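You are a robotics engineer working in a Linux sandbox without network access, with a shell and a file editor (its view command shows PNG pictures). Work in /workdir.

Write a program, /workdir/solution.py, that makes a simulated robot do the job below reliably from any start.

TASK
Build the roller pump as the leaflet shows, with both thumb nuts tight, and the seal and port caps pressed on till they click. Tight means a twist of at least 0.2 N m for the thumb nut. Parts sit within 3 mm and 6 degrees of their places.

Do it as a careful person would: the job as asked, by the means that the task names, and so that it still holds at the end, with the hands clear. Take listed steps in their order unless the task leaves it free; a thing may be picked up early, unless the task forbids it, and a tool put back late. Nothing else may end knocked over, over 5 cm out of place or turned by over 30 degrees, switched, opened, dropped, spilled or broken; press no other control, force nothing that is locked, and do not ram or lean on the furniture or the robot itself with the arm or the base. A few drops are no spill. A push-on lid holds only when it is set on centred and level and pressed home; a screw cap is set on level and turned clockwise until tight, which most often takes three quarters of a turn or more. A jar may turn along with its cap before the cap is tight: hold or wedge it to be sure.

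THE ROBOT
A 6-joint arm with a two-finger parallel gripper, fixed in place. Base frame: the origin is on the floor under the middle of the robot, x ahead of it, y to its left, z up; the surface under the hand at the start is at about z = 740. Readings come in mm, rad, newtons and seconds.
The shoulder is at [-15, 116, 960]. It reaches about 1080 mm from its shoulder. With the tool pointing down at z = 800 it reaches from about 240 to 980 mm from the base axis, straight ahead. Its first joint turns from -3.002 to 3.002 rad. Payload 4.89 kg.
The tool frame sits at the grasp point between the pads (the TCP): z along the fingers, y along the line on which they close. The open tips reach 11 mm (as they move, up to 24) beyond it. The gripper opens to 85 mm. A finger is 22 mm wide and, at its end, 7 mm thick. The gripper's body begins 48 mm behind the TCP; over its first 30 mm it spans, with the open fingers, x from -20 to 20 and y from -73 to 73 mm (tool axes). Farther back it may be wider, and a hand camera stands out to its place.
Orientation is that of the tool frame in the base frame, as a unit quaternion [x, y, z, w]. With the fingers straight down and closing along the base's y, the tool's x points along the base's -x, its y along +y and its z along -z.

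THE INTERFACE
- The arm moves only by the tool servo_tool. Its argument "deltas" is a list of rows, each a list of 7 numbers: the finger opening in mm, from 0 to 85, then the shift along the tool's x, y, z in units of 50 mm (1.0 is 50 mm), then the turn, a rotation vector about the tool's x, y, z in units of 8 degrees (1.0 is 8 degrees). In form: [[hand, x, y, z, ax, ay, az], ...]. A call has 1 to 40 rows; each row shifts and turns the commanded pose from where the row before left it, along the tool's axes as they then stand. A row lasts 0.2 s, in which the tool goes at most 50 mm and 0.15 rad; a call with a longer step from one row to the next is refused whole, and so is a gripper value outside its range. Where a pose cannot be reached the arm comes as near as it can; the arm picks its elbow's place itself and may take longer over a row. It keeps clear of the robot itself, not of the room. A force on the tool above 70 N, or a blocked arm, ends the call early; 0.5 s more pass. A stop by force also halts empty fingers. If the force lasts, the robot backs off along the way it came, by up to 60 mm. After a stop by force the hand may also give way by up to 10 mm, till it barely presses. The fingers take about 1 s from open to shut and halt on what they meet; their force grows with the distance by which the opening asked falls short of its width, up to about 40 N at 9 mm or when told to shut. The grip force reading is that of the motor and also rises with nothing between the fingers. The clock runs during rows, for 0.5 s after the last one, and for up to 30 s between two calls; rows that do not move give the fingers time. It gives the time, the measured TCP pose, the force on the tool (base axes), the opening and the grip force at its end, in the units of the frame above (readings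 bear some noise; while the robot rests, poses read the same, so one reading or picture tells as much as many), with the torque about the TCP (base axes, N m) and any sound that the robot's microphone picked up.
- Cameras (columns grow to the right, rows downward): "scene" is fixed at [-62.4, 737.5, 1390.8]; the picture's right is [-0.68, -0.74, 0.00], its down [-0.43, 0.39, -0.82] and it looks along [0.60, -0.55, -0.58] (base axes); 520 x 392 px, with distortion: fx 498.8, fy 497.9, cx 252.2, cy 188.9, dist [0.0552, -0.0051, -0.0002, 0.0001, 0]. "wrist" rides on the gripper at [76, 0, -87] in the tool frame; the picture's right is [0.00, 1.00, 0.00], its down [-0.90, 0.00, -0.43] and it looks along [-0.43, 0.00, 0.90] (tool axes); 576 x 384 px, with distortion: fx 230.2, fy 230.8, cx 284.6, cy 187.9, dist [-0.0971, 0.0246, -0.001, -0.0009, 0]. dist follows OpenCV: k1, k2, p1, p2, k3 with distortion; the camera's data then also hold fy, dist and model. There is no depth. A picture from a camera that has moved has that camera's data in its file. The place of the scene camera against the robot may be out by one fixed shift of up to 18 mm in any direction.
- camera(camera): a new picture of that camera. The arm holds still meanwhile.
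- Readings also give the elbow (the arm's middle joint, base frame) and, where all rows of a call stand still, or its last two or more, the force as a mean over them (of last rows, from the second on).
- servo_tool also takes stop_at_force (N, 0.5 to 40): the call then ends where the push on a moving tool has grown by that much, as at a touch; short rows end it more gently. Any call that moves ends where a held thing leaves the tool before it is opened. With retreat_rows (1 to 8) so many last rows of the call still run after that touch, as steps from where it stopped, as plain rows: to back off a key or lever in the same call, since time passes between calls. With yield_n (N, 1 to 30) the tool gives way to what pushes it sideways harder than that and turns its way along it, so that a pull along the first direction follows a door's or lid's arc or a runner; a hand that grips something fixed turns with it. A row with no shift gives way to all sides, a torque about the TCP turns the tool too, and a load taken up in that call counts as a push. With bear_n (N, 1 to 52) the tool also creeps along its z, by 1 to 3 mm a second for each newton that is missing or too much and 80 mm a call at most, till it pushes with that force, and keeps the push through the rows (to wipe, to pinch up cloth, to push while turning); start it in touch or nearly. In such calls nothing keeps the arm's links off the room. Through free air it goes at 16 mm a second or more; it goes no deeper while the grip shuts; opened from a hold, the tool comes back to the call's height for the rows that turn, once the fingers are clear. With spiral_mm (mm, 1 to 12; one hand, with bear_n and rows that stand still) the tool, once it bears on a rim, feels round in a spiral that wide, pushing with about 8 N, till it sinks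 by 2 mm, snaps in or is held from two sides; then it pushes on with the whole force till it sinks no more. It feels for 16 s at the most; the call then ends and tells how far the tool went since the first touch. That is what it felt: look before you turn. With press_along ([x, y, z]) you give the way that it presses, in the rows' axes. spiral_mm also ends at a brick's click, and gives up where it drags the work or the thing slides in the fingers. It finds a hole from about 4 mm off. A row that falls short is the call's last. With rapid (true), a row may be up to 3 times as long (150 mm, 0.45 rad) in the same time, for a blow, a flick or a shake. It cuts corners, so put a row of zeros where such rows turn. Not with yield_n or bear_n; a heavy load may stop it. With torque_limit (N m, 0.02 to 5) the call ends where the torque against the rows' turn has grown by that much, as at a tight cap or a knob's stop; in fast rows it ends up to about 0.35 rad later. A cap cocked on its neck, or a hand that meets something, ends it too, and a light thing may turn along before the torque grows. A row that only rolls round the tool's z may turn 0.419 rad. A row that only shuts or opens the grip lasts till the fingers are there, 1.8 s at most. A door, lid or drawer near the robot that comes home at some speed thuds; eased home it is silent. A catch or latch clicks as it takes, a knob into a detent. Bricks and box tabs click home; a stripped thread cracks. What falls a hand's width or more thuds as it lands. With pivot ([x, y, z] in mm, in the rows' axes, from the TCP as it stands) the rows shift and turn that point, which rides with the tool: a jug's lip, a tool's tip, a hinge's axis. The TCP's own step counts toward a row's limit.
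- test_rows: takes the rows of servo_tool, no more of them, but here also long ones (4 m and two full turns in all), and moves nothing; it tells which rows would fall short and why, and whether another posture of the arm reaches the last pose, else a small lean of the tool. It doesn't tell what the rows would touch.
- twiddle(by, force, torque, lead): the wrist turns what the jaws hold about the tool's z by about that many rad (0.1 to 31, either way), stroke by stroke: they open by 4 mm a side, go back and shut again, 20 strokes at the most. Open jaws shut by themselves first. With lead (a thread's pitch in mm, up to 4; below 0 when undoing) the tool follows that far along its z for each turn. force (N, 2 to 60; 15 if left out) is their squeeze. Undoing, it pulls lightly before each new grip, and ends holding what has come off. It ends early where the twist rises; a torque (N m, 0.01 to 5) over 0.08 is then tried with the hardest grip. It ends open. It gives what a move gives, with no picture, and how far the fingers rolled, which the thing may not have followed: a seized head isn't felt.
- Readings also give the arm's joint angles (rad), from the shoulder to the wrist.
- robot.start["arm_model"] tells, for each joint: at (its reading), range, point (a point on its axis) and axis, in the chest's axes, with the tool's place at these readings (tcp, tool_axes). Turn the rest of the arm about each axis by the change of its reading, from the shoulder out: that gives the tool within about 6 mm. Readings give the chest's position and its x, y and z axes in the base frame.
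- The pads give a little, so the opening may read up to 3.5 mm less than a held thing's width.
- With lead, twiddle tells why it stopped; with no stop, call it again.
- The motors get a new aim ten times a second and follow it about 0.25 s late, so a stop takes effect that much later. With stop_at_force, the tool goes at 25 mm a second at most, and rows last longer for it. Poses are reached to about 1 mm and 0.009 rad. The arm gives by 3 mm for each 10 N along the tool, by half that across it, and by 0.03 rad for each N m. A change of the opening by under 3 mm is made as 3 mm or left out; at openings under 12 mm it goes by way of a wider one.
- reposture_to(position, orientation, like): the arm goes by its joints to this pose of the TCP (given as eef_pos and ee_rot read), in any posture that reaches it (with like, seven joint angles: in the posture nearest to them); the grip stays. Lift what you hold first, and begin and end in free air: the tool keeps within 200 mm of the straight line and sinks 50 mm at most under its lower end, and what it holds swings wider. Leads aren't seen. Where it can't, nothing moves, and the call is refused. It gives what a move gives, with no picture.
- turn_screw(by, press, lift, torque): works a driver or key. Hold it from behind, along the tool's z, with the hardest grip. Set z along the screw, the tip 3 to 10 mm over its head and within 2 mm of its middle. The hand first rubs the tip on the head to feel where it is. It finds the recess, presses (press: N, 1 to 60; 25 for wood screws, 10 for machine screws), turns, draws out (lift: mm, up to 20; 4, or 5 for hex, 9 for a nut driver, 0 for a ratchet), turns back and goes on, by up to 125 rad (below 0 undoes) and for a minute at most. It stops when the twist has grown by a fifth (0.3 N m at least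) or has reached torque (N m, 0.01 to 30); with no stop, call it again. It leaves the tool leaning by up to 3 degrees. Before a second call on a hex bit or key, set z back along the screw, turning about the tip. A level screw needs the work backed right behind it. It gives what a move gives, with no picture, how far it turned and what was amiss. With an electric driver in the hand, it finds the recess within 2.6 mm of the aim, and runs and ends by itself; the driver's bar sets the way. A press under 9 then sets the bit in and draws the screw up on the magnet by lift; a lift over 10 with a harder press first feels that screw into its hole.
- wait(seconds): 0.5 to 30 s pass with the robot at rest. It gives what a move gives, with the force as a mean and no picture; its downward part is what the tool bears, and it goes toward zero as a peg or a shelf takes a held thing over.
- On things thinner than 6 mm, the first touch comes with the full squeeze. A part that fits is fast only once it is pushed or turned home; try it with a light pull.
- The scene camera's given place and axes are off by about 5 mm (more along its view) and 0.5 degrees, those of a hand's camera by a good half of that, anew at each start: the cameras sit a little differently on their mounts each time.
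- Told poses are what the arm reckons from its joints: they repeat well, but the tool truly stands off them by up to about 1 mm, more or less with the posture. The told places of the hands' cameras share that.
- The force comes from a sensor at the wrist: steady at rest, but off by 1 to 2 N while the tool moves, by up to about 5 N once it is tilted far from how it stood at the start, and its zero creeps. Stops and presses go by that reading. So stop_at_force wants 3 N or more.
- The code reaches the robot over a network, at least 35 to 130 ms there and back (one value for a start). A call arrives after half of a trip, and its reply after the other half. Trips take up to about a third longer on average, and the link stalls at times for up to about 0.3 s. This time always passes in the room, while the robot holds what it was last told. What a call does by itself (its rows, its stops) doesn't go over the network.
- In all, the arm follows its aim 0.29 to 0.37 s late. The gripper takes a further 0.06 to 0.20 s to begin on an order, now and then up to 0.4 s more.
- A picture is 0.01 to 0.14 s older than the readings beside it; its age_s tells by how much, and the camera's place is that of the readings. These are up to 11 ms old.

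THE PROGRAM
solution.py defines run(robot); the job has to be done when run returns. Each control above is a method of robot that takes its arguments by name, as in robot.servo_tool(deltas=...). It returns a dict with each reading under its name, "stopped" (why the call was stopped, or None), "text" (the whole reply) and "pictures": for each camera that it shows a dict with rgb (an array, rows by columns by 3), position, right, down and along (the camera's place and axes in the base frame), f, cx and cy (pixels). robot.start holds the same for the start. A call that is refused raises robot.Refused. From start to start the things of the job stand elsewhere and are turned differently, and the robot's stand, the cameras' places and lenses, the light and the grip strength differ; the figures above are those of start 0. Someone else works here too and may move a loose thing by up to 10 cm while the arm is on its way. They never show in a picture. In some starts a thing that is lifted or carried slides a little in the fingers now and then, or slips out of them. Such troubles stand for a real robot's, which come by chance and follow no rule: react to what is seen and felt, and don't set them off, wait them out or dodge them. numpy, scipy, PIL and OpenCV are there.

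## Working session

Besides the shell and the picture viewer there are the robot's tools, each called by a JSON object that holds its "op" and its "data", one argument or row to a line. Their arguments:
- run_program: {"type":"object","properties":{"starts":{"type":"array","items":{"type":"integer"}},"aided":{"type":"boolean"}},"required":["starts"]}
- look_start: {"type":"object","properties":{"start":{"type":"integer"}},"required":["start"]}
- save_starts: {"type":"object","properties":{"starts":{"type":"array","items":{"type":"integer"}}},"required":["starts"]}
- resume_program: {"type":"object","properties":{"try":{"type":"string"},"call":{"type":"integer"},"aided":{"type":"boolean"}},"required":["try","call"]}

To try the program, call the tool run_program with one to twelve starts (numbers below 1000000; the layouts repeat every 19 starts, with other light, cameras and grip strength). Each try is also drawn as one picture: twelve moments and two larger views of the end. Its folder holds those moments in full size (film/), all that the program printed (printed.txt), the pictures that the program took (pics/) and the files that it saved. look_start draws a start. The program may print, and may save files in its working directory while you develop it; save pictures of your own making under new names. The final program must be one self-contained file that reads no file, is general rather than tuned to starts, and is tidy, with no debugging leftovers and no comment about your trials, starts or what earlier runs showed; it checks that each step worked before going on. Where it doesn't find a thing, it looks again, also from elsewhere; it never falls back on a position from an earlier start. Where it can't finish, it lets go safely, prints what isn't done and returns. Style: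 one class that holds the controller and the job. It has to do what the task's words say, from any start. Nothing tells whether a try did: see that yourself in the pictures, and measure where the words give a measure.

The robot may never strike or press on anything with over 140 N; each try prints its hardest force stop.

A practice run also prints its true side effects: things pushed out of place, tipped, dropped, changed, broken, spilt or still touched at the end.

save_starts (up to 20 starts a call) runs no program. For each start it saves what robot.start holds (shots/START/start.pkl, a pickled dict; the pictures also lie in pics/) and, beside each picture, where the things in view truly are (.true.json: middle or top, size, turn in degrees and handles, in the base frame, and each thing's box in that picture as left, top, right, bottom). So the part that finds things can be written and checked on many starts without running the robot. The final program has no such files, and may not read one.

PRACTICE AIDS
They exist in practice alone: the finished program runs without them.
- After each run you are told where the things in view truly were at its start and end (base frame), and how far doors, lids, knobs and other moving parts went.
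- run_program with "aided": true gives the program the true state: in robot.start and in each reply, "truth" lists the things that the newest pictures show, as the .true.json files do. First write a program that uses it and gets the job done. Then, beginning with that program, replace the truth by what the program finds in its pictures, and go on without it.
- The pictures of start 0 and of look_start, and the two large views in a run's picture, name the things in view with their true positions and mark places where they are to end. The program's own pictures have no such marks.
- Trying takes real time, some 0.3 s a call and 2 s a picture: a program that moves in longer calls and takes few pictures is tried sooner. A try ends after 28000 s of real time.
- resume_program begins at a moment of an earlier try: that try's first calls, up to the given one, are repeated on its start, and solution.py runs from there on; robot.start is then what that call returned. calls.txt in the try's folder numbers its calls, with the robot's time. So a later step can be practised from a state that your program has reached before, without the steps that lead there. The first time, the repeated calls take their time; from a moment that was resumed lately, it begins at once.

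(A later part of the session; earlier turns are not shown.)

View /workdir/runs/033_start114/film.png

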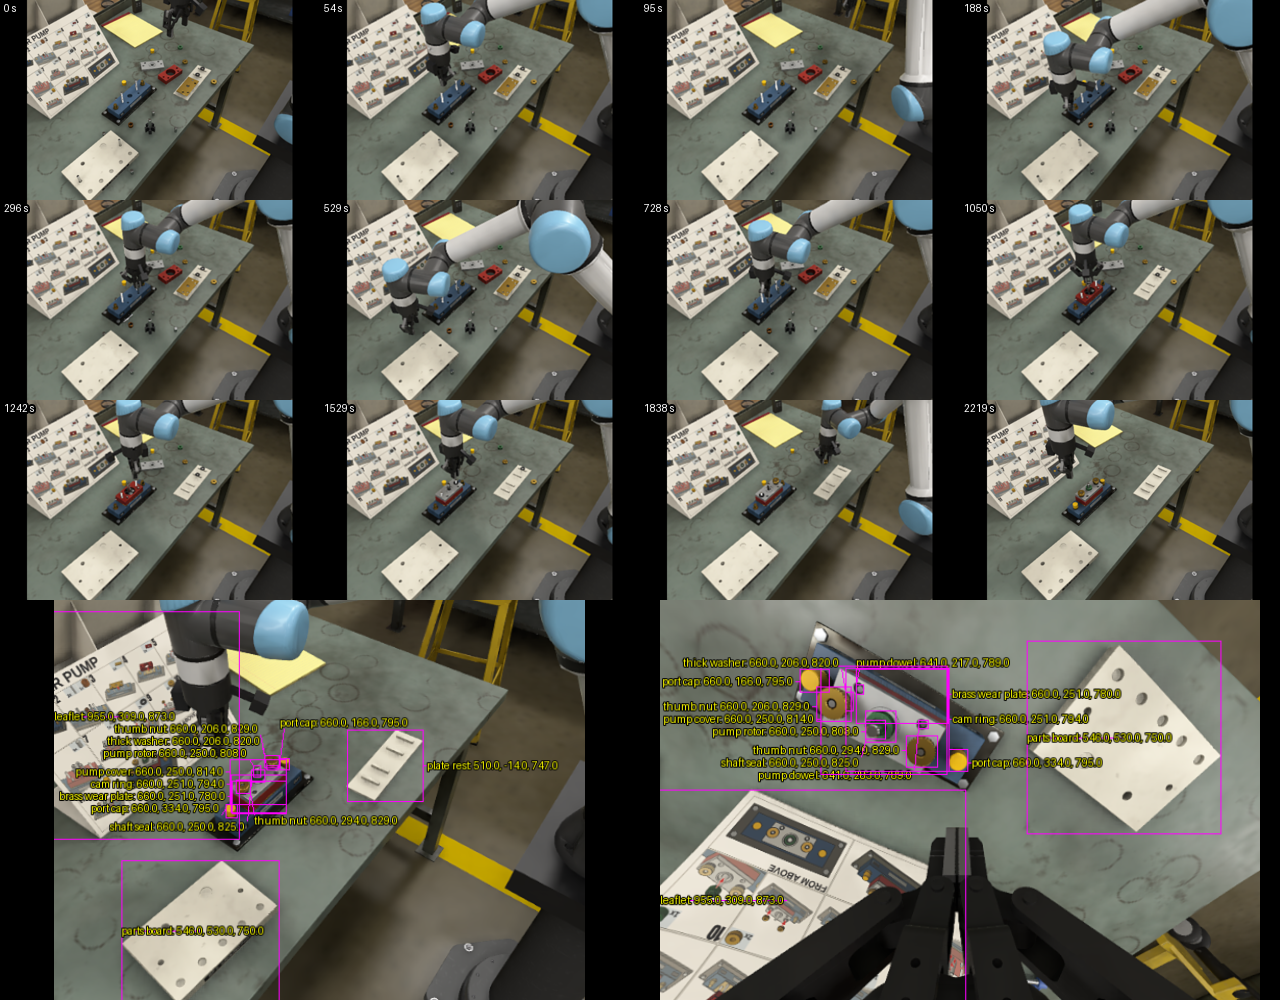

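```bash
cd /workdir && md5sum solution.py runs/033_*/solution.py | awk '{print $1}' | sort | uniq -c; cat runs/033_*/printed.txt | grep -c slipped; cat runs/033_*/printed.txt | grep -c "isn't where"; grep -l slipped runs/033_*/printed.txt | wc -l
```

```text
     13 94c1343194e3657d7950e824717d43dc
13
5
7
```

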